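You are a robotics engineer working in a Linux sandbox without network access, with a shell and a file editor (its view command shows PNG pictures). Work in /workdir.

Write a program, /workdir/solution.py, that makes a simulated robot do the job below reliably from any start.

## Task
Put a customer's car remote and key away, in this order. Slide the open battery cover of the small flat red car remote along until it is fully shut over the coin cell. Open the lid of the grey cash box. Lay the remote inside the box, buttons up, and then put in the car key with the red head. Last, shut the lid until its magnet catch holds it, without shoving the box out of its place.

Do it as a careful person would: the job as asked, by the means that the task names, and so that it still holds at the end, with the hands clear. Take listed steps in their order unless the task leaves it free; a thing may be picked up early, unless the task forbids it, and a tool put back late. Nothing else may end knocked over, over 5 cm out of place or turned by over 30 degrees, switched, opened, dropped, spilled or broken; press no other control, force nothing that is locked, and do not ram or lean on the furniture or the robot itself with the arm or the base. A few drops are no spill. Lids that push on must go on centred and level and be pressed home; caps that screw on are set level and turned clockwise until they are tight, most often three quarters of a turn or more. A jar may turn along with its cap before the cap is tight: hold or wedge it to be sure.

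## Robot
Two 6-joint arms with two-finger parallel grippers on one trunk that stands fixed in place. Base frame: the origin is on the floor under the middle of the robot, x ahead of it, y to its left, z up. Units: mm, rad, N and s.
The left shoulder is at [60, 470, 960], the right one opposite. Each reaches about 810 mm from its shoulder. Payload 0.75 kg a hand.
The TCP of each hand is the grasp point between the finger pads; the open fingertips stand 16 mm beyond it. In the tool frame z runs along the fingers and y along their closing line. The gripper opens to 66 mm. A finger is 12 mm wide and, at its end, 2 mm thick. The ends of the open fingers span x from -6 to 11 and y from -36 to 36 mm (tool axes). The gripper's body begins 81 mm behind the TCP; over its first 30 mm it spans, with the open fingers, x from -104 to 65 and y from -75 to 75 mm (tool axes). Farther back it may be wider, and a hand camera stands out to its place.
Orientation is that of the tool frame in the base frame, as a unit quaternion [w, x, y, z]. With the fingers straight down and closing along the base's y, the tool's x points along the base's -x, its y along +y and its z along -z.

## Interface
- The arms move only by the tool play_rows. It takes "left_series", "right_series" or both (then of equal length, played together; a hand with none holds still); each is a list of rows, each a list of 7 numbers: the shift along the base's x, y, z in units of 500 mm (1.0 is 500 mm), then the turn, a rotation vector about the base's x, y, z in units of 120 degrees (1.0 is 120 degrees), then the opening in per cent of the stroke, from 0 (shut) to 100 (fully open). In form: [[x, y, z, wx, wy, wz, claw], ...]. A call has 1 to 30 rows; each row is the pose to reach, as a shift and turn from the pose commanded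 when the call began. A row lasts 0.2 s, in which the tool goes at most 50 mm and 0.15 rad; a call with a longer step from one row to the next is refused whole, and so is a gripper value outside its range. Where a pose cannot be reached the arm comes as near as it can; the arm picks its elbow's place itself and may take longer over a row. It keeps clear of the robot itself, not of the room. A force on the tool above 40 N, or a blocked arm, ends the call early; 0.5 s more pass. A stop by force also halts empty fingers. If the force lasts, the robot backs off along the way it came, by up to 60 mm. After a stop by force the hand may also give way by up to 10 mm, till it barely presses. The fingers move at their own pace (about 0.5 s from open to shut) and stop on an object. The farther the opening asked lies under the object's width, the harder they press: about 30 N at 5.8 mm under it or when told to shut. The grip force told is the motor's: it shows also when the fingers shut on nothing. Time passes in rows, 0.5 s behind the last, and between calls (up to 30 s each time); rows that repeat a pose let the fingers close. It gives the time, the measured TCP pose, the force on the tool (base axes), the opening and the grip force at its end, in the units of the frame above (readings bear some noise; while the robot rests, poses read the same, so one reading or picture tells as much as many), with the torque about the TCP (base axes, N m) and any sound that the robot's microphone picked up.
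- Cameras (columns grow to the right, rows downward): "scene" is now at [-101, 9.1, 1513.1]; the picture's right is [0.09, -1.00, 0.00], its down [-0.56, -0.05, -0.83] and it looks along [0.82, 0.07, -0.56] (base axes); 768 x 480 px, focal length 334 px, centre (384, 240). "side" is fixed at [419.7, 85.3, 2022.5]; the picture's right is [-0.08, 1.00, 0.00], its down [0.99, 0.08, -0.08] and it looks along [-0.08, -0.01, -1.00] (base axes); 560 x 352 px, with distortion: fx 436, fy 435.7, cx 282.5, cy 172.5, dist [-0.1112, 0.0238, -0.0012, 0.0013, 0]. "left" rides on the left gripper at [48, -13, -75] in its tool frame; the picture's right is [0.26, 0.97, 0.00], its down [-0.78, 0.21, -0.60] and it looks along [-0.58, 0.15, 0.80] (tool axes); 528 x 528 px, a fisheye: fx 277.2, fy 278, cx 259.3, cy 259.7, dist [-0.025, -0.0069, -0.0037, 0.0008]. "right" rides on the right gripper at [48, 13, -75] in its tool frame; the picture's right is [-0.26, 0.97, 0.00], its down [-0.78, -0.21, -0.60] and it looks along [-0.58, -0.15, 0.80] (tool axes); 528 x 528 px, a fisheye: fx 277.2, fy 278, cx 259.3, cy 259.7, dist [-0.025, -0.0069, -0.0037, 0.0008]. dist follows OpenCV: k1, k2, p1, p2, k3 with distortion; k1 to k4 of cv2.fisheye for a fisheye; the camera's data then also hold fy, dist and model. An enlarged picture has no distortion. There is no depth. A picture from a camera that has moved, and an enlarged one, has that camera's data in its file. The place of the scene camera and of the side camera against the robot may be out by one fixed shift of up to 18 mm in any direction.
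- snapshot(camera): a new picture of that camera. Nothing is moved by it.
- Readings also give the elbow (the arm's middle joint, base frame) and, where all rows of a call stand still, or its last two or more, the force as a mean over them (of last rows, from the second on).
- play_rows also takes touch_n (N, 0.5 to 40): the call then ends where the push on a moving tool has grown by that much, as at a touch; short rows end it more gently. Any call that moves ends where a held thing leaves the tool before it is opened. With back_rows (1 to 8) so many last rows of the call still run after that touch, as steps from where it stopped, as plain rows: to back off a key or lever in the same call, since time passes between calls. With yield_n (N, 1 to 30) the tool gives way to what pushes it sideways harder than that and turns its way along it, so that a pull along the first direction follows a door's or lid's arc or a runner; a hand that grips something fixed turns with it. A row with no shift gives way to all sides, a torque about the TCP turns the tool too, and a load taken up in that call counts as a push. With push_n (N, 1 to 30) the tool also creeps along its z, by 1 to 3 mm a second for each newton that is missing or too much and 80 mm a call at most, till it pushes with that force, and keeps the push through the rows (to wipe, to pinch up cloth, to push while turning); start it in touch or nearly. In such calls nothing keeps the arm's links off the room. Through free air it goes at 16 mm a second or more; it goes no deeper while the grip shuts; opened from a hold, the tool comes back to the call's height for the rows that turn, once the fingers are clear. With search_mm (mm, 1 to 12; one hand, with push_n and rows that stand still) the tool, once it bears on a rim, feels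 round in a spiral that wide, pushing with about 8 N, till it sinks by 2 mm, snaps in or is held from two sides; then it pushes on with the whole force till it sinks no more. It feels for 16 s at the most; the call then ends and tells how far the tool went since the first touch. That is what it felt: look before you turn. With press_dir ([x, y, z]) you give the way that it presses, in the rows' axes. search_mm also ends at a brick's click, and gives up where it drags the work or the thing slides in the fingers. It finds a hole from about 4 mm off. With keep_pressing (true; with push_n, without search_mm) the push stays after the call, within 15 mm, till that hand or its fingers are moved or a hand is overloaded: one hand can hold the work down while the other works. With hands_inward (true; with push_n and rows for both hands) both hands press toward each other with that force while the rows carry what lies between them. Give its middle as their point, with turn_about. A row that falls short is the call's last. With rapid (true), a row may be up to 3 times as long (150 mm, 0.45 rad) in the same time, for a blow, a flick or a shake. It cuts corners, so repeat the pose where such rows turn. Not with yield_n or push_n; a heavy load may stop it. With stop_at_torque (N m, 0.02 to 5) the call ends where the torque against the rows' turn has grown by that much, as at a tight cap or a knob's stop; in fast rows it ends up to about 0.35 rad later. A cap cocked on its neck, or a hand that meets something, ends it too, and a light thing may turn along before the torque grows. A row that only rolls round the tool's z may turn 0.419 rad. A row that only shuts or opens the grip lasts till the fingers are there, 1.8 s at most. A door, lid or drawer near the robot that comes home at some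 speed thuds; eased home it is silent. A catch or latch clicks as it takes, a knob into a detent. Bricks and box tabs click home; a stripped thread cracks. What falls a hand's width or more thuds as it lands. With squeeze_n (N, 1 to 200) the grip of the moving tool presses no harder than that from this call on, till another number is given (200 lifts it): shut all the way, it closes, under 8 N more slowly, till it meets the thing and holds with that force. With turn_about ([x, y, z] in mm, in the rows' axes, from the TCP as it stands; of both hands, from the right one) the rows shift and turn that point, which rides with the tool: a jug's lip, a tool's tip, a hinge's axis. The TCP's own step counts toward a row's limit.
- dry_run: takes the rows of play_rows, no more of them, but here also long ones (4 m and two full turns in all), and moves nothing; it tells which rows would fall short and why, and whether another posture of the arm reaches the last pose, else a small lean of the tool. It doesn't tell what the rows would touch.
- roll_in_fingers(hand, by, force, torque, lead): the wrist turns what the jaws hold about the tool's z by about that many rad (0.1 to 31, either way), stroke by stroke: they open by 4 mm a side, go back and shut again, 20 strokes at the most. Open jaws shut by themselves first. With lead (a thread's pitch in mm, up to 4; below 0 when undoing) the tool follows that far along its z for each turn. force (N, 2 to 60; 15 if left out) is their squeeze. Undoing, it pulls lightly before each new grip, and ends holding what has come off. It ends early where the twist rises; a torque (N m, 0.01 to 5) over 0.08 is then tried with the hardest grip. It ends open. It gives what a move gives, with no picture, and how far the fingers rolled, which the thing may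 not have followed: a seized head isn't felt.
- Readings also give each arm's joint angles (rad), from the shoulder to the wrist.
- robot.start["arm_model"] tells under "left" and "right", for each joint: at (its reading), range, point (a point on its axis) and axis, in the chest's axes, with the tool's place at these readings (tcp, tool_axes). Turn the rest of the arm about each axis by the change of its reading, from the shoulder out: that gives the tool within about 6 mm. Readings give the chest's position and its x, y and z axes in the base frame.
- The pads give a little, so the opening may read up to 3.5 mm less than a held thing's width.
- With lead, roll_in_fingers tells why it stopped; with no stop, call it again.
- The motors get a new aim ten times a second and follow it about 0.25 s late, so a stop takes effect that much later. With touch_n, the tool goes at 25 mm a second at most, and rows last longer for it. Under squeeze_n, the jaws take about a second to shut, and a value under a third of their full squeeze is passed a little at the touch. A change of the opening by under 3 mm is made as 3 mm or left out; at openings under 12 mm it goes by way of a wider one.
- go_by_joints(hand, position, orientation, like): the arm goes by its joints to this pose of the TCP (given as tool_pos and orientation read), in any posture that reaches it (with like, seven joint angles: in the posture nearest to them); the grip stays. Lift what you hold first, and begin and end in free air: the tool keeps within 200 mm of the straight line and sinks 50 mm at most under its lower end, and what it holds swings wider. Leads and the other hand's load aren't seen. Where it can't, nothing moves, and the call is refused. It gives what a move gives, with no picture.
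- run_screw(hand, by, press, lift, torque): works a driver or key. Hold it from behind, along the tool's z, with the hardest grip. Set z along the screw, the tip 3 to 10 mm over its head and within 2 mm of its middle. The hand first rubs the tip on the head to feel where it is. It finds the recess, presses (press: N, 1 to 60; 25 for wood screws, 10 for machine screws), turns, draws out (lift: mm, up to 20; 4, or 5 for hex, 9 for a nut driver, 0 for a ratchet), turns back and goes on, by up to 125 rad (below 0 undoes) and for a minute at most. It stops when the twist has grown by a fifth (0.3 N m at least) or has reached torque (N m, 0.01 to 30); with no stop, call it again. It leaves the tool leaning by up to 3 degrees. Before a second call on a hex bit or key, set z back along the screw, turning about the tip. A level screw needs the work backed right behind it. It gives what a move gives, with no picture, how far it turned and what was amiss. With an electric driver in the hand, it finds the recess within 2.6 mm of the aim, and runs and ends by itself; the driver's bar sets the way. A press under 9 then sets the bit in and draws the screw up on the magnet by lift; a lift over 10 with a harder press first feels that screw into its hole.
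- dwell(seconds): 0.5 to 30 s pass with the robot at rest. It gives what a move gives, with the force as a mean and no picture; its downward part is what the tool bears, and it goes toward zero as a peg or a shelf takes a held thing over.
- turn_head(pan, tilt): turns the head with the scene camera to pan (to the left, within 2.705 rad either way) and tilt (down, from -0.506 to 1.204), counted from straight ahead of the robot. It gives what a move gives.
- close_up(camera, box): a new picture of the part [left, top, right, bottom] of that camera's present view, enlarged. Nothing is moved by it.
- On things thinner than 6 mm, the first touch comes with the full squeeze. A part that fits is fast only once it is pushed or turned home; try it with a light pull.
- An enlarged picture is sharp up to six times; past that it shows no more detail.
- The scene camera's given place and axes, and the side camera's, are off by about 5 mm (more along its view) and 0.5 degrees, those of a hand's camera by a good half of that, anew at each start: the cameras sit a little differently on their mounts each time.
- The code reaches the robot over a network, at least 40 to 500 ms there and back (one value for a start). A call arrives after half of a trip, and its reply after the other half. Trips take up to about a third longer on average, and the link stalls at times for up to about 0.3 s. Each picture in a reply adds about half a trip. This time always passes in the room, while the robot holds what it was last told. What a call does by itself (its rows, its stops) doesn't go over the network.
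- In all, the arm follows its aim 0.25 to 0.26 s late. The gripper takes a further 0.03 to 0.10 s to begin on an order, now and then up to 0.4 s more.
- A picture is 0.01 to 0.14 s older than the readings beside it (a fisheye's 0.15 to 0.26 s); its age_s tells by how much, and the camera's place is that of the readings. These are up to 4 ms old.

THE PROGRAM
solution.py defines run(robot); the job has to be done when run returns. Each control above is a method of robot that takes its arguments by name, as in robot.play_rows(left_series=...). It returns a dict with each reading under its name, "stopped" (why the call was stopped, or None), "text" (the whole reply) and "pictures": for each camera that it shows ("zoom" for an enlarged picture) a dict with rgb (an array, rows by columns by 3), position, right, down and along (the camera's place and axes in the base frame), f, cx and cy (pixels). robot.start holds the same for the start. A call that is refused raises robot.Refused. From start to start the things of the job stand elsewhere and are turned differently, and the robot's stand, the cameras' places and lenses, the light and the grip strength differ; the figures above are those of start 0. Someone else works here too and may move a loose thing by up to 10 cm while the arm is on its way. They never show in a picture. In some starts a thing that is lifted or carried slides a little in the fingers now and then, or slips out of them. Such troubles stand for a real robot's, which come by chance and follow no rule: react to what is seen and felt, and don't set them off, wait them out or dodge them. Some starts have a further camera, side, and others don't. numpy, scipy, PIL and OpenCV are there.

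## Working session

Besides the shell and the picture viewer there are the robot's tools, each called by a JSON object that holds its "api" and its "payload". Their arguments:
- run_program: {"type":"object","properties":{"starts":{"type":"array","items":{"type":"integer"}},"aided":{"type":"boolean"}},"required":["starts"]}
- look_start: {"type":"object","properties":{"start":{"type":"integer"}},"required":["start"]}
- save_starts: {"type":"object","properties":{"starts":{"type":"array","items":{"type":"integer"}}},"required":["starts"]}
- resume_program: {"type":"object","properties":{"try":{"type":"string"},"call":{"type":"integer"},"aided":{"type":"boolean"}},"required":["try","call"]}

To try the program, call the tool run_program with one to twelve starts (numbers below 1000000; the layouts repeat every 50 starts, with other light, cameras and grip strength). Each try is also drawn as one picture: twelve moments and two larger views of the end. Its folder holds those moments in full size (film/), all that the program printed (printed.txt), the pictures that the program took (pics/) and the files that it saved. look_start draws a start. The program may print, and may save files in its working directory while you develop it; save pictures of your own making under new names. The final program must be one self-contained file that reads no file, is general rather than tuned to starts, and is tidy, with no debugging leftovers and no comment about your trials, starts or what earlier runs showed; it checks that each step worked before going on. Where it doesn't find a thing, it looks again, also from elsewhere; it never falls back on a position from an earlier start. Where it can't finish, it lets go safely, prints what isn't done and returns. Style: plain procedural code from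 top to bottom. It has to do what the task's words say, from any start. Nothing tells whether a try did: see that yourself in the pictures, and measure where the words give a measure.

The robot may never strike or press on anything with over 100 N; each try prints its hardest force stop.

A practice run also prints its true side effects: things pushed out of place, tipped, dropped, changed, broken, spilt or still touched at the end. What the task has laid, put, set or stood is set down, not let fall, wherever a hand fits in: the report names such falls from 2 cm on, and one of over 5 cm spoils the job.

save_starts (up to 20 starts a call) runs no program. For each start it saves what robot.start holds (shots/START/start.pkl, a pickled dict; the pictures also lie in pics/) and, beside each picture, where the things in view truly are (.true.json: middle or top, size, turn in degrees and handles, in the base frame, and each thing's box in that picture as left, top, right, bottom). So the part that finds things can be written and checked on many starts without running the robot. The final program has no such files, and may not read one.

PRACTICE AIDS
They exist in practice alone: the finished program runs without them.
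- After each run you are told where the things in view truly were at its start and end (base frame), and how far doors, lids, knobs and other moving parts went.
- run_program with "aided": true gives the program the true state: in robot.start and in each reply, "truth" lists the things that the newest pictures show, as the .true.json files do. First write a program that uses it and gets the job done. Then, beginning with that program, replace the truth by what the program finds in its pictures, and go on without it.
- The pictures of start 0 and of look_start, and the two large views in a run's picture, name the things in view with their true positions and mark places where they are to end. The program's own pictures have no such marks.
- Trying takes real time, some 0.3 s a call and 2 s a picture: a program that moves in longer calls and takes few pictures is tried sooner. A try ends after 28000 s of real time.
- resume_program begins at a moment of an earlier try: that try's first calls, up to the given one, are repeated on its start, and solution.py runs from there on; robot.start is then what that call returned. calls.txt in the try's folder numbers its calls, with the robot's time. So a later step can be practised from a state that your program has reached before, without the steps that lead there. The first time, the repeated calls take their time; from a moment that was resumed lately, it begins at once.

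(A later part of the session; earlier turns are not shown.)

```bash
cd /workdir; python3 -c "
import pickle,json,glob
for i in range(50):
    s=pickle.load(open(f'shots/{i}/start.pkl','rb'))
    print(i,s['left_tool_pos'],s['right_tool_pos'],s['head pan, tilt'],s['pictures']['scene']['position'],s['pictures']['scene']['f'],s['pictures']['left']['f'],s['chest position'], s['left_orientation'], s['right_orientation'])
names=set()
for f in glob.glob('shots/*/pics/*.true.json'):
    for t in json.load(open(f))['things']: names.add(t['name'])
print(names)
for t in json.load(open('shots/1/pics/000_scene.true.json'))['things']:
    if any(w in t['name'] for w in ('remote','coin','cash','key')): print(t)
"
```

```text
0 [300.4, 470.3, 1157.8] [300.4, -469.6, 1158.1] [0.086, 0.595] [-101.     9.1 1513.1] 334.5 277.2 [-0.2, 0.0, 960.0] [-0.003, 0.001, 1.0, 0.0] [-0.003, 0.002, 1.0, 0.001]
1 [300.2, 470.4, 1158.1] [290.9, -202.1, 1213.6] [-0.23, 0.878] [-119.   -20.7 1485.1] 373.7 277.2 [0.1, 0.0, 960.0] [-0.004, 0.001, 1.0, 0.0] [-0.005, -0.002, 1.0, -0.004]
2 [300.3, 470.1, 1157.7] [300.7, -470.4, 1158.1] [0.29, 0.801] [-115.3   27.3 1492.4] 288.7 277.2 [-0.1, -0.2, 960.1] [-0.004, 0.0, 1.0, -0.001] [-0.004, -0.002, 1.0, -0.001]
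3 [300.4, 470.5, 1158.3] [300.4, -470.0, 1158.3] [0.445, 0.866] [-124.6   39.3 1486.3] 315.8 277.2 [-0.0, -0.1, 960.0] [-0.004, 0.0, 1.0, 0.0] [-0.003, -0.001, 1.0, 0.001]
4 [300.3, 470.3, 1157.7] [300.4, -469.6, 1158.3] [-0.033, 0.909] [-118.8   -3.  1482.3] 317.1 277.2 [-0.1, 0.2, 960.0] [-0.004, 0.0, 1.0, 0.0] [-0.004, -0.002, 1.0, 0.001]
5 [300.3, 470.0, 1158.6] [300.5, -469.9, 1158.5] [0.194, 0.84] [-115.7   18.  1488.7] 333.2 277.2 [-0.0, 0.0, 960.1] [-0.003, 0.0, 1.0, 0.001] [-0.003, 0.001, 1.0, 0.001]
6 [300.5, 470.4, 1158.1] [300.5, -469.8, 1158.3] [0.227, 0.81] [-114.4   21.4 1491.5] 360.3 277.2 [0.1, 0.2, 960.0] [-0.004, 0.0, 1.0, 0.0] [-0.003, 0.001, 1.0, 0.001]
7 [300.6, 469.9, 1157.6] [300.5, -470.5, 1158.4] [0.037, 0.763] [-109.2    3.7 1496.1] 395.5 277.2 [0.0, -0.0, 960.1] [-0.005, -0.001, 1.0, 0.001] [-0.003, -0.001, 1.0, -0.001]
8 [300.2, 470.3, 1158.5] [300.1, -470.5, 1158.3] [-0.047, 0.915] [-119.2   -4.2 1481.9] 296.8 277.2 [-0.2, 0.1, 960.1] [-0.002, 0.0, 1.0, 0.0] [-0.004, 0.002, 1.0, -0.001]
9 [300.6, 470.0, 1157.7] [300.5, -470.6, 1158.3] [0.131, 0.778] [-110.9   12.6 1494.5] 374.6 277.2 [0.0, 0.1, 960.0] [-0.004, 0.001, 1.0, -0.001] [-0.003, 0.001, 1.0, -0.001]
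10 [300.1, 470.0, 1157.8] [286.5, -209.0, 1214.0] [-0.25, 0.977] [-126.5  -20.6 1476.5] 292.5 277.2 [0.1, -0.1, 960.1] [-0.004, 0.001, 1.0, 0.001] [-0.003, 0.0, 1.0, -0.003]
11 [300.2, 470.5, 1158.1] [294.6, -197.2, 1214.4] [-0.112, 0.909] [-119.3   -9.9 1482.3] 290.8 277.2 [-0.0, 0.1, 960.0] [-0.004, 0.001, 1.0, -0.001] [-0.002, -0.001, 1.0, -0.004]
12 [300.3, 470.2, 1158.1] [300.3, -470.2, 1158.5] [0.066, 0.618] [-101.8    7.  1510.8] 340.1 277.2 [0.0, 0.1, 960.0] [-0.003, 0.001, 1.0, 0.0] [-0.003, -0.002, 1.0, -0.001]
13 [297.9, 192.6, 1212.7] [300.5, -470.1, 1158.1] [0.019, 0.62] [-101.8    2.  1510.5] 311.4 277.2 [0.2, -0.0, 960.1] [-0.003, 0.0, 1.0, 0.005] [-0.004, -0.002, 1.0, -0.001]
14 [300.3, 469.4, 1157.9] [300.8, -470.1, 1158.2] [0.082, 0.77] [-109.8    7.9 1495.4] 356.4 277.2 [0.1, -0.0, 959.9] [-0.004, 0.0, 1.0, 0.0] [-0.003, -0.002, 1.0, -0.002]
15 [300.1, 470.4, 1158.3] [300.5, -469.8, 1158.4] [0.237, 0.902] [-120.7   20.9 1483. ] 387.5 277.2 [0.0, -0.0, 960.1] [-0.003, 0.0, 1.0, 0.0] [-0.004, 0.002, 1.0, 0.001]
16 [300.0, 470.5, 1157.9] [300.6, -469.5, 1158.2] [-0.051, 0.798] [-111.4   -4.9 1492.6] 323.5 277.2 [0.2, 0.1, 960.0] [-0.004, 0.001, 1.0, 0.0] [-0.003, -0.001, 1.0, 0.001]
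17 [300.6, 469.9, 1157.9] [301.0, -470.3, 1158.4] [0.171, 0.641] [-104.2   17.8 1508.4] 368.2 277.2 [-0.1, 0.2, 960.0] [-0.003, -0.001, 1.0, 0.001] [-0.003, -0.001, 1.0, -0.001]
18 [291.9, 200.9, 1213.8] [300.8, -469.9, 1158.4] [0.23, 0.932] [-122.7   19.8 1480.4] 304.8 277.2 [-0.2, 0.0, 960.1] [-0.004, 0.002, 1.0, 0.004] [-0.003, 0.001, 1.0, 0.001]
19 [300.6, 469.8, 1157.8] [300.4, -469.8, 1158.6] [0.318, 0.719] [-111.7   31.4 1500.3] 308.2 277.2 [-0.1, 0.1, 960.0] [-0.003, -0.001, 1.0, 0.001] [-0.003, 0.002, 1.0, 0.001]
20 [300.2, 469.8, 1157.9] [300.6, -470.2, 1158.5] [0.047, 0.642] [-102.8    4.9 1508.2] 309.0 277.2 [-0.1, -0.0, 959.9] [-0.003, 0.0, 1.0, 0.001] [-0.003, 0.0, 1.0, 0.0]
21 [299.8, 469.5, 1158.2] [300.4, -470.2, 1158.2] [0.199, 0.815] [-114.2   18.7 1490.9] 393.8 277.2 [0.0, 0.1, 960.2] [-0.004, 0.001, 1.0, 0.001] [-0.003, -0.001, 1.0, -0.001]
22 [300.7, 470.3, 1158.5] [300.5, -470.3, 1158.6] [0.243, 0.813] [-114.9   22.8 1491.1] 396.3 277.2 [-0.1, 0.1, 960.1] [-0.002, 0.001, 1.0, 0.0] [-0.003, -0.001, 1.0, -0.001]
23 [297.8, 192.8, 1213.3] [300.3, -470.0, 1158.6] [0.346, 0.923] [-125.    29.5 1481.1] 352.8 277.2 [-0.1, 0.0, 959.9] [-0.003, 0.0, 1.0, 0.004] [-0.002, 0.002, 1.0, 0.001]
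24 [300.2, 470.2, 1158.2] [266.7, -232.6, 1214.6] [-0.138, 0.812] [-113.   -13.1 1491.3] 392.6 277.2 [-0.0, 0.0, 959.9] [-0.003, 0.0, 1.0, -0.001] [-0.003, -0.001, 1.0, -0.002]
25 [300.0, 469.7, 1157.7] [300.6, -470.0, 1157.7] [-0.01, 0.838] [-1.1380e+02 -9.0000e-01  1.4888e+03] 343.4 277.2 [0.0, -0.0, 960.2] [-0.004, -0.001, 1.0, 0.0] [-0.004, 0.001, 1.0, -0.001]
26 [300.3, 469.9, 1158.2] [300.5, -470.1, 1158.6] [0.14, 0.674] [-105.2   14.4 1505. ] 340.3 277.2 [-0.0, 0.1, 960.0] [-0.003, -0.001, 1.0, 0.0] [-0.003, 0.002, 1.0, -0.001]
27 [300.4, 470.5, 1157.4] [300.2, -469.8, 1158.2] [-0.269, 0.764] [-112.7  -26.  1495.8] 296.2 277.2 [0.0, 0.1, 959.8] [-0.004, 0.001, 1.0, 0.0] [-0.003, 0.001, 1.0, 0.001]
28 [297.2, 193.4, 1213.0] [300.5, -470.0, 1158.1] [-0.143, 0.712] [-107.3  -14.4 1501.1] 341.4 277.2 [0.1, 0.2, 960.2] [-0.003, 0.001, 1.0, 0.003] [-0.004, 0.0, 1.0, 0.0]
29 [300.0, 469.9, 1158.0] [300.8, -470.5, 1158.1] [0.099, 0.723] [-107.4   10.  1499.9] 323.2 277.2 [-0.0, 0.2, 960.1] [-0.004, -0.002, 1.0, 0.0] [-0.003, -0.001, 1.0, -0.001]
30 [300.6, 470.6, 1157.8] [300.6, -470.2, 1158.2] [0.239, 0.874] [-118.9   21.5 1485.5] 380.6 277.2 [0.0, 0.1, 959.9] [-0.003, 0.0, 1.0, 0.0] [-0.002, -0.001, 1.0, -0.001]
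31 [300.5, 470.4, 1158.0] [300.5, -469.7, 1158.3] [0.093, 0.663] [-104.2    9.5 1506. ] 340.8 277.2 [-0.1, -0.1, 960.0] [-0.003, 0.001, 1.0, 0.0] [-0.003, 0.002, 1.0, 0.001]
32 [300.2, 469.9, 1158.4] [300.4, -469.8, 1158.3] [0.014, 0.73] [-1.0710e+02  1.4000e+00  1.4994e+03] 397.9 277.2 [0.0, 0.1, 959.9] [-0.004, -0.001, 1.0, 0.001] [-0.004, -0.001, 1.0, 0.001]
33 [300.3, 469.8, 1158.1] [300.2, -470.0, 1158.3] [0.12, 0.817] [-113.2   11.4 1490.7] 319.6 277.2 [0.1, 0.1, 960.0] [-0.004, -0.001, 1.0, 0.001] [-0.003, -0.002, 1.0, -0.001]
34 [300.1, 470.4, 1158.1] [293.0, -200.6, 1214.1] [-0.19, 0.737] [-109.3  -18.7 1498.6] 389.9 277.2 [-0.1, -0.1, 960.0] [-0.004, 0.001, 1.0, -0.001] [-0.003, -0.001, 1.0, -0.004]
35 [300.8, 470.2, 1157.9] [300.5, -469.9, 1158.3] [-0.18, 0.684] [-106.4  -18.3 1503.8] 330.5 277.2 [0.0, -0.0, 960.1] [-0.003, -0.001, 1.0, -0.001] [-0.004, 0.001, 1.0, 0.0]
36 [300.4, 470.0, 1158.2] [300.9, -470.1, 1158.4] [-0.213, 0.689] [-107.4  -21.6 1503.3] 363.9 277.2 [0.1, -0.1, 960.2] [-0.003, 0.0, 1.0, 0.0] [-0.003, -0.002, 1.0, -0.001]
37 [300.5, 469.8, 1157.4] [300.4, -470.0, 1158.3] [0.014, 0.766] [-1.0930e+02  1.3000e+00  1.4956e+03] 302.6 277.2 [0.0, -0.0, 960.0] [-0.004, -0.001, 1.0, 0.0] [-0.003, -0.002, 1.0, 0.001]
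38 [300.1, 469.9, 1158.6] [285.9, -209.5, 1214.1] [0.201, 0.777] [-111.9   19.4 1494.6] 379.0 277.2 [-0.1, -0.2, 960.1] [-0.003, -0.001, 1.0, 0.001] [-0.004, 0.0, 1.0, -0.004]
39 [300.4, 470.3, 1157.8] [300.4, -470.2, 1158.3] [-0.08, 0.962] [-122.9   -6.8 1477.9] 297.9 277.2 [0.0, 0.0, 959.9] [-0.004, 0.001, 1.0, 0.0] [-0.003, 0.001, 1.0, -0.002]
40 [300.2, 469.8, 1157.8] [300.4, -470.2, 1158.3] [0.019, 0.641] [-102.7    2.  1508.3] 371.4 277.2 [-0.1, 0.1, 960.1] [-0.004, -0.001, 1.0, 0.0] [-0.003, -0.001, 1.0, -0.001]
41 [300.4, 470.2, 1158.7] [300.7, -470.3, 1158.3] [0.14, 0.712] [-107.3   14.  1501. ] 288.4 277.2 [-0.0, 0.0, 960.0] [-0.003, 0.0, 1.0, -0.001] [-0.003, -0.002, 1.0, -0.001]
42 [300.4, 469.9, 1158.0] [300.7, -470.1, 1158.1] [0.239, 0.75] [-111.2   23.3 1497.2] 354.4 277.2 [-0.2, 0.1, 960.1] [-0.003, 0.002, 1.0, -0.001] [-0.004, -0.001, 1.0, 0.001]
43 [300.5, 471.1, 1158.2] [300.1, -469.8, 1158.3] [0.269, 0.855] [-118.2   24.4 1487.2] 341.4 277.2 [-0.0, 0.1, 959.9] [-0.003, 0.001, 1.0, 0.0] [-0.003, 0.001, 1.0, 0.001]
44 [300.5, 469.7, 1157.7] [300.6, -469.9, 1157.9] [0.113, 0.803] [-112.1   10.8 1492. ] 330.6 277.2 [-0.1, -0.1, 960.0] [-0.004, 0.0, 1.0, 0.001] [-0.004, -0.003, 1.0, -0.001]
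45 [300.6, 469.6, 1158.2] [300.3, -470.3, 1158.8] [0.038, 0.731] [-107.3    3.8 1499.2] 316.0 277.2 [-0.3, -0.1, 960.2] [-0.003, 0.0, 1.0, 0.0] [-0.003, -0.001, 1.0, -0.001]
46 [300.6, 469.5, 1158.1] [290.1, -204.6, 1214.3] [0.136, 0.716] [-107.3   13.7 1500.6] 392.3 277.2 [0.0, 0.2, 960.1] [-0.004, 0.0, 1.0, 0.001] [-0.002, -0.001, 1.0, -0.003]
47 [300.3, 470.6, 1158.6] [300.7, -470.1, 1157.8] [0.234, 0.775] [-112.5   22.5 1494.8] 346.9 277.2 [0.1, 0.2, 960.0] [-0.002, 0.001, 1.0, 0.0] [-0.003, -0.001, 1.0, 0.0]
48 [300.5, 470.4, 1158.0] [300.3, -470.1, 1158.1] [0.169, 0.757] [-110.2   16.5 1496.5] 375.0 277.2 [0.2, 0.1, 959.9] [-0.003, 0.001, 1.0, 0.0] [-0.003, -0.001, 1.0, 0.0]
49 [287.8, 208.2, 1213.9] [300.4, -469.9, 1158.6] [0.154, 0.881] [-117.8   13.8 1484.8] 304.0 277.2 [-0.1, 0.1, 960.0] [-0.003, 0.0, 1.0, 0.004] [-0.003, 0.001, 1.0, 0.0]
{'cash box lid', 'car key', 'card tray', 'cash box', 'battery pack', 'access card', 'red car remote unlock button', 'red car remote', 'red car remote lock button', 'blister pack', 'red car remote battery cover', 'coin cell', 'key record'}
{'name': 'red car remote battery cover', 'centre': [336.0, -190.0, 894.0], 'handles': [[331.0, -195.0, 895.0]], 'moves': 'slides', 'axis': [0.65, 0.76, 0.0], 'now': 24.0, 'shut_open': [0.0, 24.0], 'box': [403, 240, 421, 254]}
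{'name': 'cash box lid', 'centre': [438.0, -19.0, 956.0], 'handles': [[423.0, -103.0, 940.0]], 'moves': 'turns', 'axis': [-0.99, 0.17, 0.0], 'pivot': [453.0, 68.0, 934.0], 'now': -0.0, 'shut_open': [0.0, 105.0], 'box': [266, 163, 362, 264]}
{'name': 'red car remote', 'centre': [335.0, -191.0, 886.0], 'size': [40.0, 80.0, 13.0], 'yaw': 139.0, 'tilt': 0, 'foot_top_z': [880.0, 893.0], 'box': [390, 235, 435, 264]}
{'name': 'car key', 'centre': [311.0, 208.0, 883.0], 'size': [78.0, 26.0, 7.0], 'yaw': -104.0, 'tilt': 0, 'foot_top_z': [880.0, 887.0], 'box': [184, 294, 228, 307]}
{'name': 'red car remote unlock button', 'centre': [343.0, -166.0, 896.0], 'handles': [[343.0, -166.0, 898.0]], 'moves': 'slides', 'axis': [0.0, 0.0, -1.0], 'now': -0.0, 'shut_open': [0.0, 2.0], 'box': [397, 242, 404, 249]}
{'name': 'red car remote lock button', 'centre': [358.0, -179.0, 896.0], 'handles': [[358.0, -179.0, 898.0]], 'moves': 'slides', 'axis': [0.0, 0.0, -1.0], 'now': -0.0, 'shut_open': [0.0, 2.0], 'box': [401, 236, 408, 243]}
{'name': 'coin cell', 'centre': [321.0, -208.0, 890.0], 'size': [19.0, 19.0, 3.0], 'yaw': 139.0, 'tilt': 0, 'foot_top_z': [888.0, 891.0], 'box': [418, 248, 428, 257]}
{'name': 'cash box', 'centre': [438.0, -17.0, 906.0], 'size': [250.0, 168.0, 53.0], 'yaw': -10.0, 'tilt': 0, 'foot_top_z': [880.0, 933.0], 'box': [269, 191, 361, 277]}
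```

```bash
cd /workdir; mkdir -p v; python3 -c "
import pickle,numpy as np
from PIL import Image
ims=[pickle.load(open(f'shots/{i}/start.pkl','rb'))['pictures']['scene']['rgb'] for i in (2,3,6,10,18,19)]
Image.fromarray(np.vstack([np.hstack(ims[i:i+2]) for i in (0,2,4)])).save('v/m.png')
"
cat > solution.py <<'E'
import numpy as np
def proj(p,X):
    d=np.array(X,float)-p['position']
    return np.array([p['cx']+p['f']*d@p['right']/(d@p['along']),p['cy']+p['f']*d@p['down']/(d@p['along'])])
def run(robot):
    T={t['name']:t for t in robot.start['truth']} if isinstance(robot.start['truth'],list) else robot.start['truth']
    print(robot.start['truth'])
    print([a for a in dir(robot) if not a.startswith('_')])
    r=robot.turn_head(pan=0.05,tilt=0.85)
    print(r['text'], r.keys())
    p=robot.snapshot(camera='scene')['pictures']['scene']
    for n,h in (('red car remote',32),('car key',32),('cash box lid',80)):
        u=proj(p,T[n]['centre'])
        r=robot.close_up(camera='scene',box=[int(u[0]-h),int(u[1]-h),int(u[0]+h),int(u[1]+h)])
        print(r['text'],{a:(b if a!='rgb' else b.shape) for a,b in r['pictures']['zoom'].items()})
E
```

```text
(no output)
```

View /workdir/v/m.png

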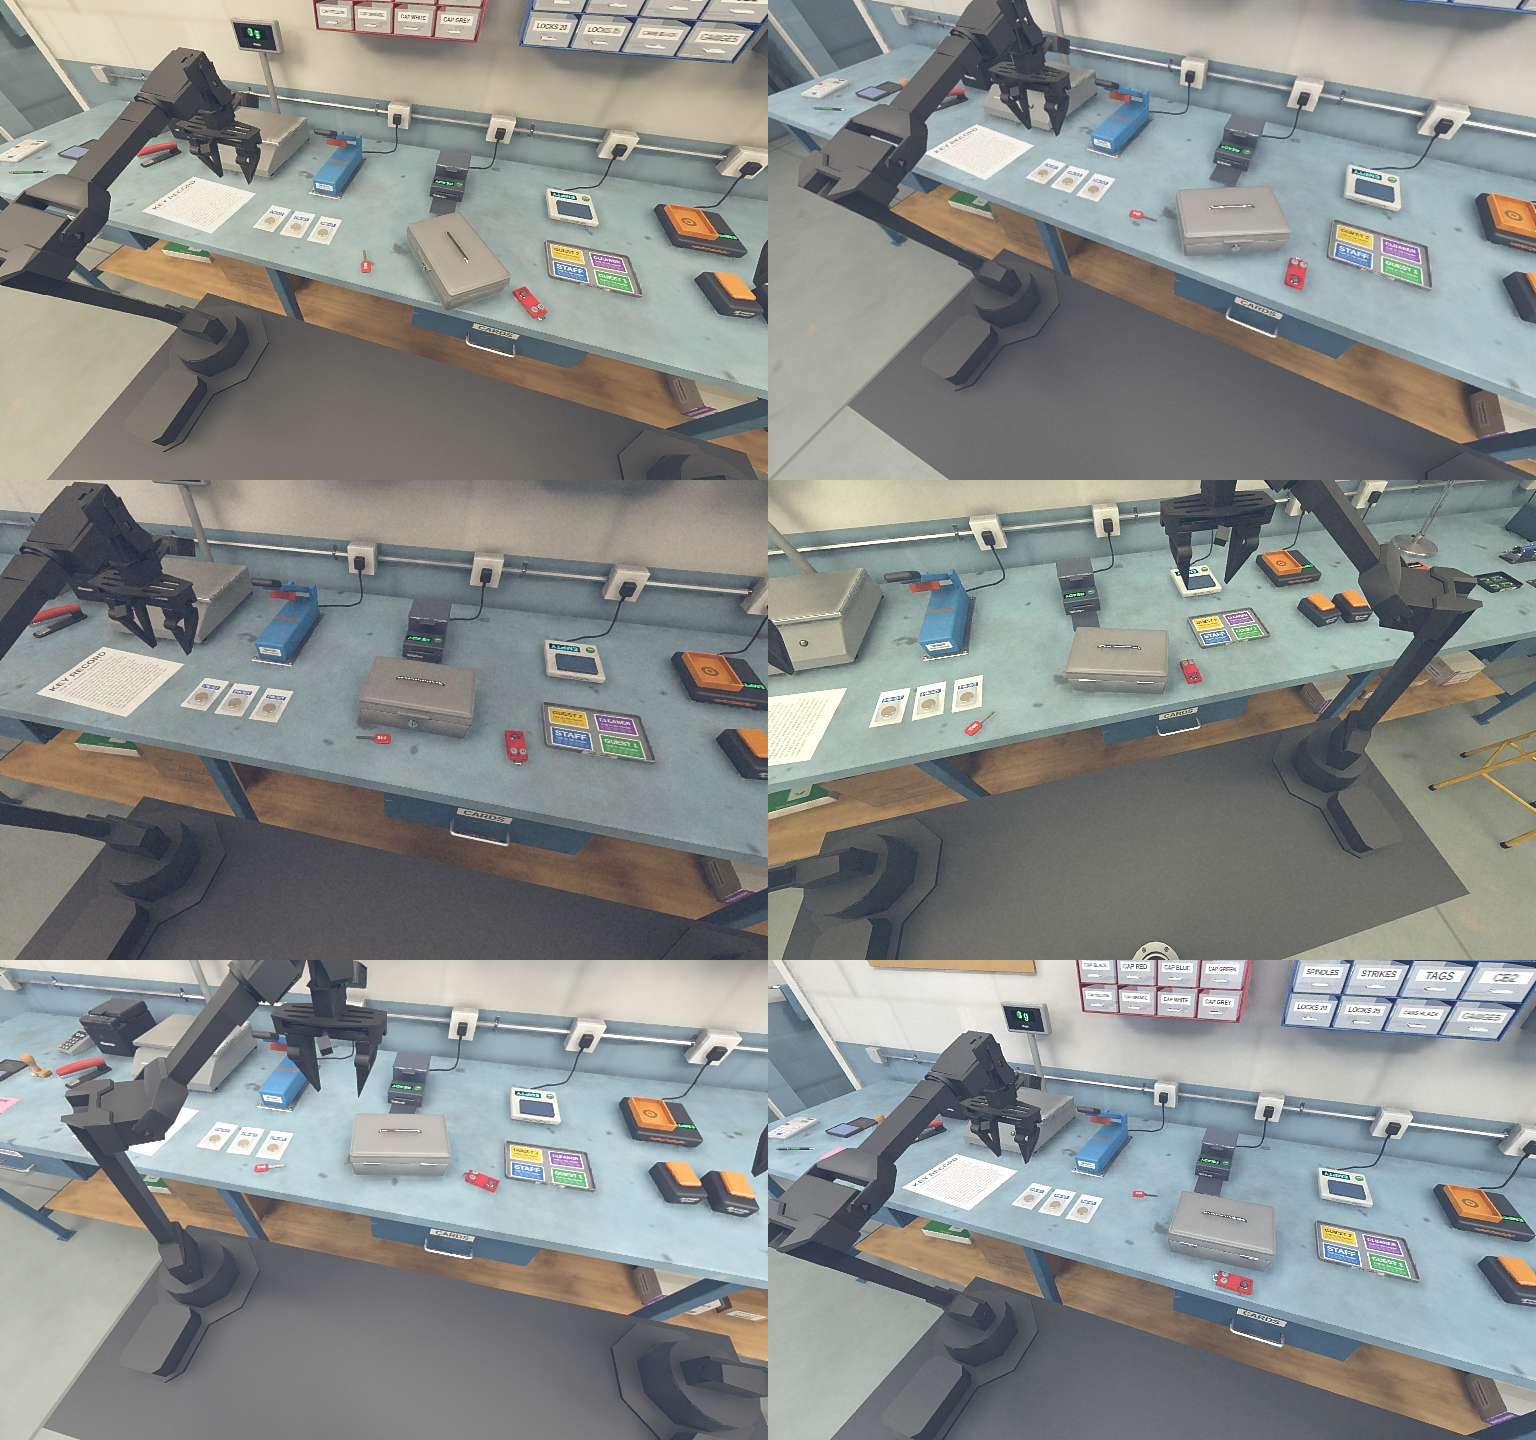

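{"api": "run_program", "payload": {"starts": [6,2], "aided": true}}

```text
start 6: the program ran to its end; ended at 2 s after 5 calls; force stops 0; side effects: none; picture: runs/005_start6/film.png
truly, at the start (base frame, mm): red car remote battery cover middle [445.0, -147.0, 894.0], slid to 24.0 (shut 0.0, open 24.0); cash box lid middle [518.0, 80.0, 956.0], turned to -0.0 degrees (shut 0.0, open 105.0); red car remote middle [446.0, -147.0, 886.0], turned -84.0 degrees; car key middle [399.0, 161.0, 883.0], turned 99.0 degrees; blister pack middle [451.0, 429.0, 884.0], turned -88.0 degrees; blister pack middle [450.0, 519.0, 884.0], turned -87.0 degrees; blister pack middle [451.0, 609.0, 884.0], turned -91.0 degrees; access card middle [497.0, -372.0, 883.0], turned -91.0 degrees; battery pack middle [520.0, -620.0, 906.0], turned -82.0 degrees; card tray middle [530.0, -320.0, 886.0], turned -90.0 degrees; access card middle [563.0, -372.0, 883.0], turned -89.0 degrees; access card middle [497.0, -268.0, 883.0], turned -91.0 degrees; battery pack middle [510.0, -730.0, 906.0], turned -95.0 degrees; red car remote unlock button middle [423.0, -159.0, 896.0], slid to -0.0 (shut 0.0, open 2.0); access card middle [563.0, -268.0, 883.0], turned -90.0 degrees; red car remote lock button middle [421.0, -140.0, 896.0], slid to -0.0 (shut 0.0, open 2.0)
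truly, at the end (base frame, mm): red car remote battery cover middle [445.0, -147.0, 894.0], slid to 24.0 (shut 0.0, open 24.0); cash box lid middle [518.0, 80.0, 956.0], turned to -0.0 degrees (shut 0.0, open 105.0); red car remote middle [446.0, -147.0, 886.0], turned -84.0 degrees; car key middle [399.0, 161.0, 883.0], turned 99.0 degrees; blister pack middle [451.0, 429.0, 884.0], turned -88.0 degrees; blister pack middle [450.0, 519.0, 884.0], turned -87.0 degrees; blister pack middle [451.0, 609.0, 884.0], turned -91.0 degrees; access card middle [497.0, -372.0, 883.0], turned -91.0 degrees; battery pack middle [520.0, -620.0, 906.0], turned -82.0 degrees; card tray middle [530.0, -320.0, 886.0], turned -90.0 degrees; access card middle [563.0, -372.0, 883.0], turned -89.0 degrees; access card middle [497.0, -268.0, 883.0], turned -91.0 degrees; battery pack middle [510.0, -730.0, 906.0], turned -95.0 degrees; red car remote unlock button middle [423.0, -159.0, 896.0], slid to -0.0 (shut 0.0, open 2.0); access card middle [563.0, -268.0, 883.0], turned -90.0 degrees; red car remote lock button middle [421.0, -140.0, 896.0], slid to -0.0 (shut 0.0, open 2.0)
truly, parts that move: red car remote battery cover slides from 0 (shut) to 24 (open) mm: 24 at the start, 24 to 24 on the way, 24 at the end; cash box lid turns from 0 (shut) to 105 (open) degrees: -0 at the start, -0 to -0 on the way, -0 at the end; red car remote unlock button slides from 0 (shut) to 2 (open) mm: -0 at the start, -0 to -0 on the way, -0 at the end; red car remote lock button slides from 0 (shut) to 2 (open) mm: -0 at the start, -0 to -0 on the way, -0 at the end
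des', 'axis': [0.0, 0.0, -1.0], 'now': -0.0, 'shut_open': [0.0, 2.0]}, {'name': 'access card', 'centre': [563.0, -268.0, 883.0], 'size': [85.0, 54.0, 1.0], 'yaw': -90.0, 'tilt': 0, 'foot_top_z': [883.0, 884.0]}, {'name': 'red car remote lock button', 'centre': [421.0, -140.0, 896.0], 'handles': [[421.0, -140.0, 898.0]], 'moves': 'slides', 'axis': [0.0, 0.0, -1.0], 'now': -0.0, 'shut_open': [0.0, 2.0]}]
['Refused', 'start']
clock: 1.2
left_tool_pos: [300.4, 470.4, 1158.1]
left_orientation: [-0.004, 0.0, 1.0, 0.0]
left_contact_force: [-0.6, 1.5, -1.7]
left_wrist_torque: [-0.12, -0.27, -0.05]
left_width: 66.0
left_grip_force: 0.1
left_joint angles: [-0.002, -0.335, 0.0, 1.585, 0.0, 1.901, -0.002]
left_elbow: [17.0, 470.0, 1263.1]
right_tool_pos: [300.5, -469.8, 1158.3]
right_orientation: [-0.003, 0.001, 1.0, 0.001]
right_contact_force: [-0.2, 1.1, -1.0]
right_wrist_torque: [-0.09, -0.29, -0.07]
right_width: 66.0
right_grip_force: 0.0
right_joint angles: [0.0, -0.337, 0.0, 1.583, 0.002, 1.901, 0.0]
right_elbow: [17.0, -470.0, 1263.0]
chest position: [0.1, 0.2, 960.0]
chest axes: [[1.0, 0.0, 0.0], [0.0, 1.0, 0.0], [0.0, 0.0, 1.0]]
head pan, tilt: [0.049, 0.848] dict_keys(['stopped', 'text', 'clock', 'left_tool_pos', 'left_orientation', 'left_contact_force', 'left_wrist_torque', 'left_width', 'left_grip_force', 'left_joint angles', 'left_elbow', 'right_tool_pos', 'right_orientation', 'right_contact_force', 'right_wrist_torque', 'right_width', 'right_grip_force', 'right_joint angles', 'right_elbow', 'chest position', 'chest axes', 'head pan, tilt', 'truth', 'pictures'])
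7.50 times; it has an f, cx and cy of its own {'position': array([-114.6,    4.6, 1487.9]), 'right': array([ 0.0494, -0.9988,  0.    ]), 'down': array([-0.7492, -0.037 , -0.6613]), 'along': array([ 0.6605,  0.0326, -0.7501]), 'f': 2702.1, 'cx': -208.5, 'cy': 300.0, 'age_s': 0.113, 'rgb': (480, 768, 3)}
7.50 times; it has an f, cx and cy of its own {'position': array([-114.6,    4.6, 1487.9]), 'right': array([ 0.0493, -0.9988,  0.    ]), 'down': array([-0.7492, -0.037 , -0.6613]), 'along': array([ 0.6605,  0.0326, -0.7501]), 'f': 2702.1, 'cx': 834.0, 'cy': 210.0, 'age_s': 0.113, 'rgb': (480, 768, 3)}
3.00 times; it has an f, cx and cy of its own {'position': array([-114.6,    4.6, 1487.9]), 'right': array([ 0.0493, -0.9988,  0.    ]), 'down': array([-0.7492, -0.037 , -0.6613]), 'along': array([ 0.6605,  0.0326, -0.7501]), 'f': 1080.9, 'cx': 444.0, 'cy': 405.0, 'age_s': 0.114, 'rgb': (480, 768, 3)}

start 2: the program ran to its end; ended at 3 s after 5 calls; force stops 0; side effects: none; picture: runs/005_start2/film.png
truly, at the start (base frame, mm): red car remote battery cover middle [361.0, -207.0, 894.0], slid to 24.0 (shut 0.0, open 24.0); cash box lid middle [420.0, -5.0, 956.0], turned to -0.0 degrees (shut 0.0, open 105.0); red car remote middle [362.0, -206.0, 886.0], turned -51.0 degrees; cash box top [421.0, -7.0, 884.0], turned -144.0 degrees; car key middle [369.0, 221.0, 883.0], turned 24.0 degrees; blister pack middle [450.0, 469.0, 884.0], turned -87.0 degrees; blister pack middle [451.0, 559.0, 884.0], turned -91.0 degrees; blister pack middle [451.0, 379.0, 884.0], turned -88.0 degrees; access card middle [497.0, -422.0, 883.0], turned -91.0 degrees; red car remote unlock button middle [349.0, -228.0, 896.0], slid to -0.0 (shut 0.0, open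 2.0); red car remote lock button middle [337.0, -214.0, 896.0], slid to -0.0 (shut 0.0, open 2.0); access card middle [497.0, -318.0, 883.0], turned -91.0 degrees; card tray middle [530.0, -370.0, 886.0], turned -90.0 degrees; access card middle [563.0, -422.0, 883.0], turned -89.0 degrees; battery pack middle [520.0, -670.0, 906.0], turned -82.0 degrees; coin cell middle [379.0, -192.0, 890.0], turned -51.0 degrees
truly, at the end (base frame, mm): red car remote battery cover middle [361.0, -207.0, 894.0], slid to 24.0 (shut 0.0, open 24.0); cash box lid middle [420.0, -5.0, 956.0], turned to -0.0 degrees (shut 0.0, open 105.0); red car remote middle [362.0, -206.0, 886.0], turned -51.0 degrees; cash box top [421.0, -7.0, 884.0], turned -144.0 degrees; car key middle [369.0, 221.0, 883.0], turned 24.0 degrees; blister pack middle [450.0, 469.0, 884.0], turned -87.0 degrees; blister pack middle [451.0, 559.0, 884.0], turned -91.0 degrees; blister pack middle [451.0, 379.0, 884.0], turned -88.0 degrees; access card middle [497.0, -422.0, 883.0], turned -91.0 degrees; red car remote unlock button middle [349.0, -228.0, 896.0], slid to -0.0 (shut 0.0, open 2.0); red car remote lock button middle [337.0, -214.0, 896.0], slid to -0.0 (shut 0.0, open 2.0); access card middle [497.0, -318.0, 883.0], turned -91.0 degrees; card tray middle [530.0, -370.0, 886.0], turned -90.0 degrees; access card middle [563.0, -422.0, 883.0], turned -89.0 degrees; battery pack middle [520.0, -670.0, 906.0], turned -82.0 degrees; coin cell middle [379.0, -192.0, 890.0], turned -51.0 degrees
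truly, parts that move: red car remote battery cover slides from 0 (shut) to 24 (open) mm: 24 at the start, 24 to 24 on the way, 24 at the end; cash box lid turns from 0 (shut) to 105 (open) degrees: -0 at the start, -0 to -0 on the way, -0 at the end; red car remote unlock button slides from 0 (shut) to 2 (open) mm: -0 at the start, -0 to -0 on the way, -0 at the end; red car remote lock button slides from 0 (shut) to 2 (open) mm: -0 at the start, -0 to -0 on the way, -0 at the end
d', 'centre': [563.0, -422.0, 883.0], 'size': [85.0, 54.0, 1.0], 'yaw': -89.0, 'tilt': 0, 'foot_top_z': [883.0, 884.0]}, {'name': 'battery pack', 'centre': [520.0, -670.0, 906.0], 'size': [74.0, 110.0, 52.0], 'yaw': -82.0, 'tilt': 0, 'foot_top_z': [880.0, 932.0]}, {'name': 'coin cell', 'centre': [379.0, -192.0, 890.0], 'size': [19.0, 19.0, 3.0], 'yaw': -51.0, 'tilt': 0, 'foot_top_z': [888.0, 891.0]}]
['Refused', 'start']
clock: 1.3
left_tool_pos: [300.3, 470.1, 1157.7]
left_orientation: [-0.004, 0.0, 1.0, 0.0]
left_contact_force: [-0.9, 0.6, -1.6]
left_wrist_torque: [-0.09, -0.33, -0.08]
left_width: 66.0
left_grip_force: 0.0
left_joint angles: [0.0, -0.335, 0.0, 1.587, 0.0, 1.901, -0.002]
left_elbow: [17.9, 469.9, 1263.1]
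right_tool_pos: [300.7, -470.6, 1158.1]
right_orientation: [-0.004, -0.001, 1.0, -0.001]
right_contact_force: [-0.6, 1.3, -1.9]
right_wrist_torque: [-0.1, -0.29, -0.06]
right_width: 66.0
right_grip_force: 0.1
right_joint angles: [0.0, -0.335, 0.0, 1.583, -0.002, 1.901, -0.003]
right_elbow: [18.1, -470.1, 1262.8]
chest position: [-0.1, -0.2, 960.1]
chest axes: [[1.0, 0.0, 0.0], [0.0, 1.0, 0.0], [0.0, 0.0, 1.0]]
head pan, tilt: [0.051, 0.85] dict_keys(['stopped', 'text', 'clock', 'left_tool_pos', 'left_orientation', 'left_contact_force', 'left_wrist_torque', 'left_width', 'left_grip_force', 'left_joint angles', 'left_elbow', 'right_tool_pos', 'right_orientation', 'right_contact_force', 'right_wrist_torque', 'right_width', 'right_grip_force', 'right_joint angles', 'right_elbow', 'chest position', 'chest axes', 'head pan, tilt', 'truth', 'pictures'])
7.50 times; it has an f, cx and cy of its own {'position': array([-114.7,    4.6, 1487.7]), 'right': array([ 0.0507, -0.9987,  0.    ]), 'down': array([-0.7507, -0.0381, -0.6595]), 'along': array([ 0.6587,  0.0334, -0.7517]), 'f': 2165.3, 'cx': -283.5, 'cy': 112.5, 'age_s': 0.048, 'rgb': (480, 768, 3)}
7.50 times; it has an f, cx and cy of its own {'position': array([-114.7,    4.6, 1487.7]), 'right': array([ 0.0507, -0.9987,  0.    ]), 'down': array([-0.7507, -0.0381, -0.6595]), 'along': array([ 0.6587,  0.0334, -0.7517]), 'f': 2165.3, 'cx': 916.5, 'cy': 165.0, 'age_s': 0.026, 'rgb': (480, 768, 3)}
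3.00 times; it has an f, cx and cy of its own {'position': array([-114.7,    4.6, 1487.7]), 'right': array([ 0.0507, -0.9987,  0.    ]), 'down': array([-0.7507, -0.0381, -0.6595]), 'along': array([ 0.6587,  0.0334, -0.7517]), 'f': 866.1, 'cx': 342.0, 'cy': 300.0, 'age_s': 0.028, 'rgb': (480, 768, 3)}
```

```bash
cd /workdir; ls -R runs/005_start6; cat runs/005_start6/calls.txt; python3 -c "
import glob,numpy as np
from PIL import Image
a=[np.array(Image.open(f).convert('RGB')) for d in ('6','2') for f in sorted(glob.glob(f'runs/005_start{d}/pics/*zoom*.png'))]
Image.fromarray(np.hstack([np.vstack(a[:3]),np.vstack(a[3:])])).save('v/m.png')
"
```

```text
runs/005_start6:
calls.txt
film
film.png
pics
printed.txt
solution.py

runs/005_start6/film:
00_0s.png
01_0s.png
02_0s.png
03_1s.png
04_1s.png
05_1s.png
06_1s.png
07_1s.png
08_1s.png
09_2s.png
10_2s.png
11_2s.png

runs/005_start6/pics:
000_left.json
000_left.png
000_right.json
000_right.png
000_scene.json
000_scene.png
000_side.json
000_side.png
002_scene.json
002_scene.png
003_zoom.json
003_zoom.png
004_zoom.json
004_zoom.png
005_zoom.json
005_zoom.png
1 1.2 s turn_head
2 1.2 s snapshot
3 1.3 s close_up
4 1.4 s close_up
5 1.5 s close_up
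```

View /workdir/v/m.png

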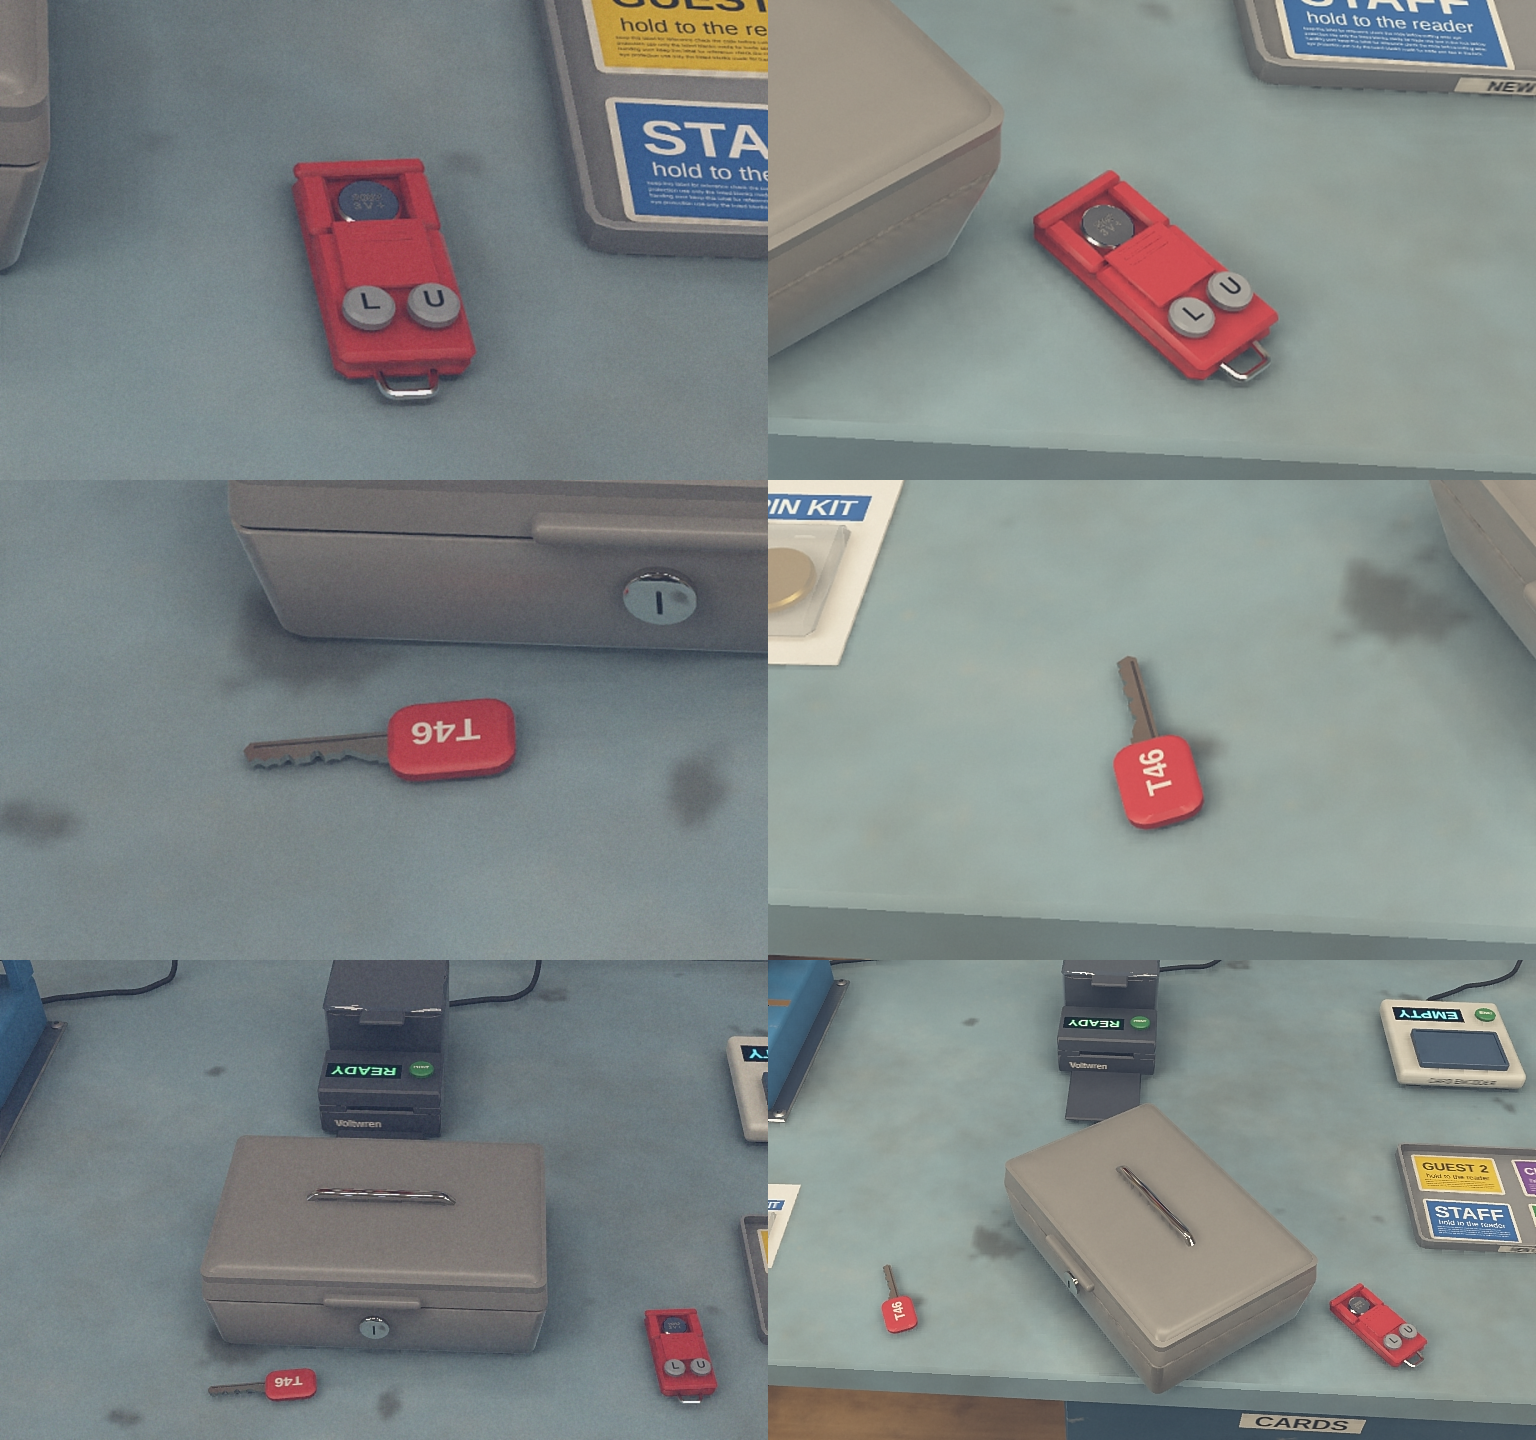

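```bash
cd /workdir; mkdir -p dev; cat > dev/base.py <<'E'
import numpy as np, pickle, cv2
from scipy.spatial.transform import Rotation as Rot
A=lambda *v: np.array(v,float)
unit=lambda v: np.asarray(v,float)/np.linalg.norm(v)
S={'cmd':{}, 'n':0, 'log':[]}
def quat_R(q): return Rot.from_quat([q[1],q[2],q[3],q[0]]).as_matrix()
def R_quat(R):
    q=Rot.from_matrix(R).as_quat(); return [float(q[3]),*map(float,q[:3])]
def rv(v): return Rot.from_rotvec(v).as_matrix()
def logR(R): return Rot.from_matrix(R).as_rotvec()
def pose(r,h): return np.array(r[h+'_tool_pos'],float), quat_R(r[h+'_orientation'])
def frame(z,y):
    z=unit(z); y=unit(np.asarray(y,float)-z*(z@np.asarray(y,float))); return np.column_stack([np.cross(y,z),y,z])
def init(robot):
    S['robot']=robot; S['r']=robot.start
    for h in ('left','right'):
        p,R=pose(robot.start,h); S['cmd'][h]=[p,R,100.0*robot.start[h+'_width']/66]
def brief(h,tag=''):
    r=S['r']; p,R=pose(r,h); c=S['cmd'][h]
    print(tag,h,'t',r['clock'],'p',p,'err',np.round(p-c[0],1),np.round(np.degrees(logR(R@c[1].T)),1),'F',r[h+'_contact_force'],'w',r[h+'_width'],r['stopped'])
def path(h,way,speed=40,turn=0.12,hold=0,**kw):
    p0,R0,c0=S['cmd'][h]; rows=[]
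    p,R,c=p0,R0,c0
    for q,Q,d in way:
        Q=R if Q is None else Q; d=c if d is None else d; q=p if q is None else np.asarray(q,float)
        w=logR(Q@R.T); n=max(1,int(np.ceil(max(np.linalg.norm(q-p)/speed,np.linalg.norm(w)/turn))))
        for i in range(1,n+1): rows.append((p+(q-p)*i/n, rv(w*i/n)@R, c+(d-c)*i/n))
        p,R,c=q,Q,d
    rows+= [rows[-1]]*hold
    while rows:
        part,rows=rows[:24],rows[24:]
        p0,R0,_=S['cmd'][h]
        ser=[[*map(float,(a-p0)/500),*map(float,logR(B@R0.T)/np.radians(120)),float(np.clip(d,0,100))] for a,B,d in part]
        r=S['r']=S['robot'].play_rows(**{h+'_series':ser},**kw)
        S['cmd'][h]=list(part[-1])
        if r['stopped']:
            print('STOP',r['stopped']); S['cmd'][h]=[*pose(r,h),part[-1][2]]; break
    return S['r']
def go(h,p=None,R=None,c=None,**kw): return path(h,[(p,R,c)],**kw)
def truth():
    for t in S['r'].get('truth',[]): S.setdefault('T',{})[t['name']]=t
    return S['T']
def project(p,X):
    d=np.asarray(X,float)-p['position']; x,y,z=d@p['right'],d@p['down'],d@p['along']
    if p.get('model')=='fisheye':
        r=np.hypot(x,y)+1e-9; t=np.arctan2(r,z); k=p['dist']
        s=t*(1+k[0]*t**2+k[1]*t**4+k[2]*t**6+k[3]*t**8)/r; x,y=x*s,y*s
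    else:
        x,y=x/z,y/z
        if p.get('model')=='radial':
            k=p['dist']; r2=x*x+y*y; s=1+k[0]*r2+k[1]*r2*r2; x,y=x*s+2*k[2]*x*y+k[3]*(r2+2*x*x),y*s+k[2]*(r2+2*y*y)+2*k[3]*x*y
    return np.stack([p['cx']+p['f']*x,p['cy']+p.get('fy',p['f'])*y],-1)
def keep(tag,p):
    S['log'].append((tag,p,{k:v for k,v in S['r'].items() if k!='pictures'})); return p
def snap(cam,tag=''):
    r=S['robot'].snapshot(camera=cam); S.setdefault('cam',{})[cam]=r['pictures'][cam]
    if 'truth' in r: S['r']['truth']=r['truth']
    return keep(tag or cam,r['pictures'][cam])
def zoom(cam,X,mm,tag=''):
    p=S['cam'][cam]; u=project(p,X); hh=max(20,mm*p['f']/np.linalg.norm(np.asarray(X)-p['position']))
    H,W=p['rgb'].shape[:2]
    r=S['robot'].close_up(camera=cam,box=[int(max(0,u[0]-hh)),int(max(0,u[1]-hh)),int(min(W,u[0]+hh)),int(min(H,u[1]+hh))])
    return keep(tag or cam+'zoom',r['pictures']['zoom'])
def dump(): pickle.dump(S['log'],open('log.pkl','wb'))
np.set_printoptions(suppress=True,precision=2,linewidth=200)
E
cat > dev/e1.py <<'E'
def run(robot):
    init(robot); T=truth()
    S['r']=robot.turn_head(pan=0.0,tilt=0.8); snap('scene'); snap('side')
    rem=A(*T['red car remote']['centre']); box=A(*T['cash box lid']['centre']); key=A(*T['car key']['centre'])
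    zoom('side',rem,45,'side_rem'); zoom('side',box,140,'side_box'); zoom('side',key,45,'side_key');zoom('scene',box,150,'scene_box')
    h='right'
    go(h,A(330,-200,1150),frame((0,0,-1),(0,1,0)),hold=3); brief(h)
    zoom('scene',A(330,-200,1240),150,'hand1')
    go(h,A(330,-200,1150),frame((0,0,-1),(1,0,0)),0,hold=3); brief(h)
    zoom('scene',A(330,-200,1240),150,'hand2')
    go(h,A(330,-50,1150),frame((0,1,0),(1,0,0)),100,hold=3); brief(h)
    zoom('side',A(330,-140,1150),150,'hand3'); snap(h,'open')
    go(h,c=0,hold=3)
    zoom('side',A(330,-140,1150),150,'hand4'); snap(h,'shut')
    go(h,A(330,-50,1150),frame((0,1,0),(0,0,1)),100,hold=3); brief(h)
    zoom('side',A(330,-140,1150),150,'hand5')
    go(h,rem+A(0,0,150),frame((0,0,-1),(0,1,0)),hold=3); brief(h); snap(h,'r150')
    for z in (80,30):
        go(h,rem+A(0,0,z),hold=3); brief(h); snap(h,'r%d'%z)
    zoom(h,rem,45,'rz')
    go(h,rem+A(0,0,200),hold=3); brief(h); print(S['r']['text'])
    dump()
E
cat dev/base.py dev/e1.py > solution.py
```

```text
(no output)
```

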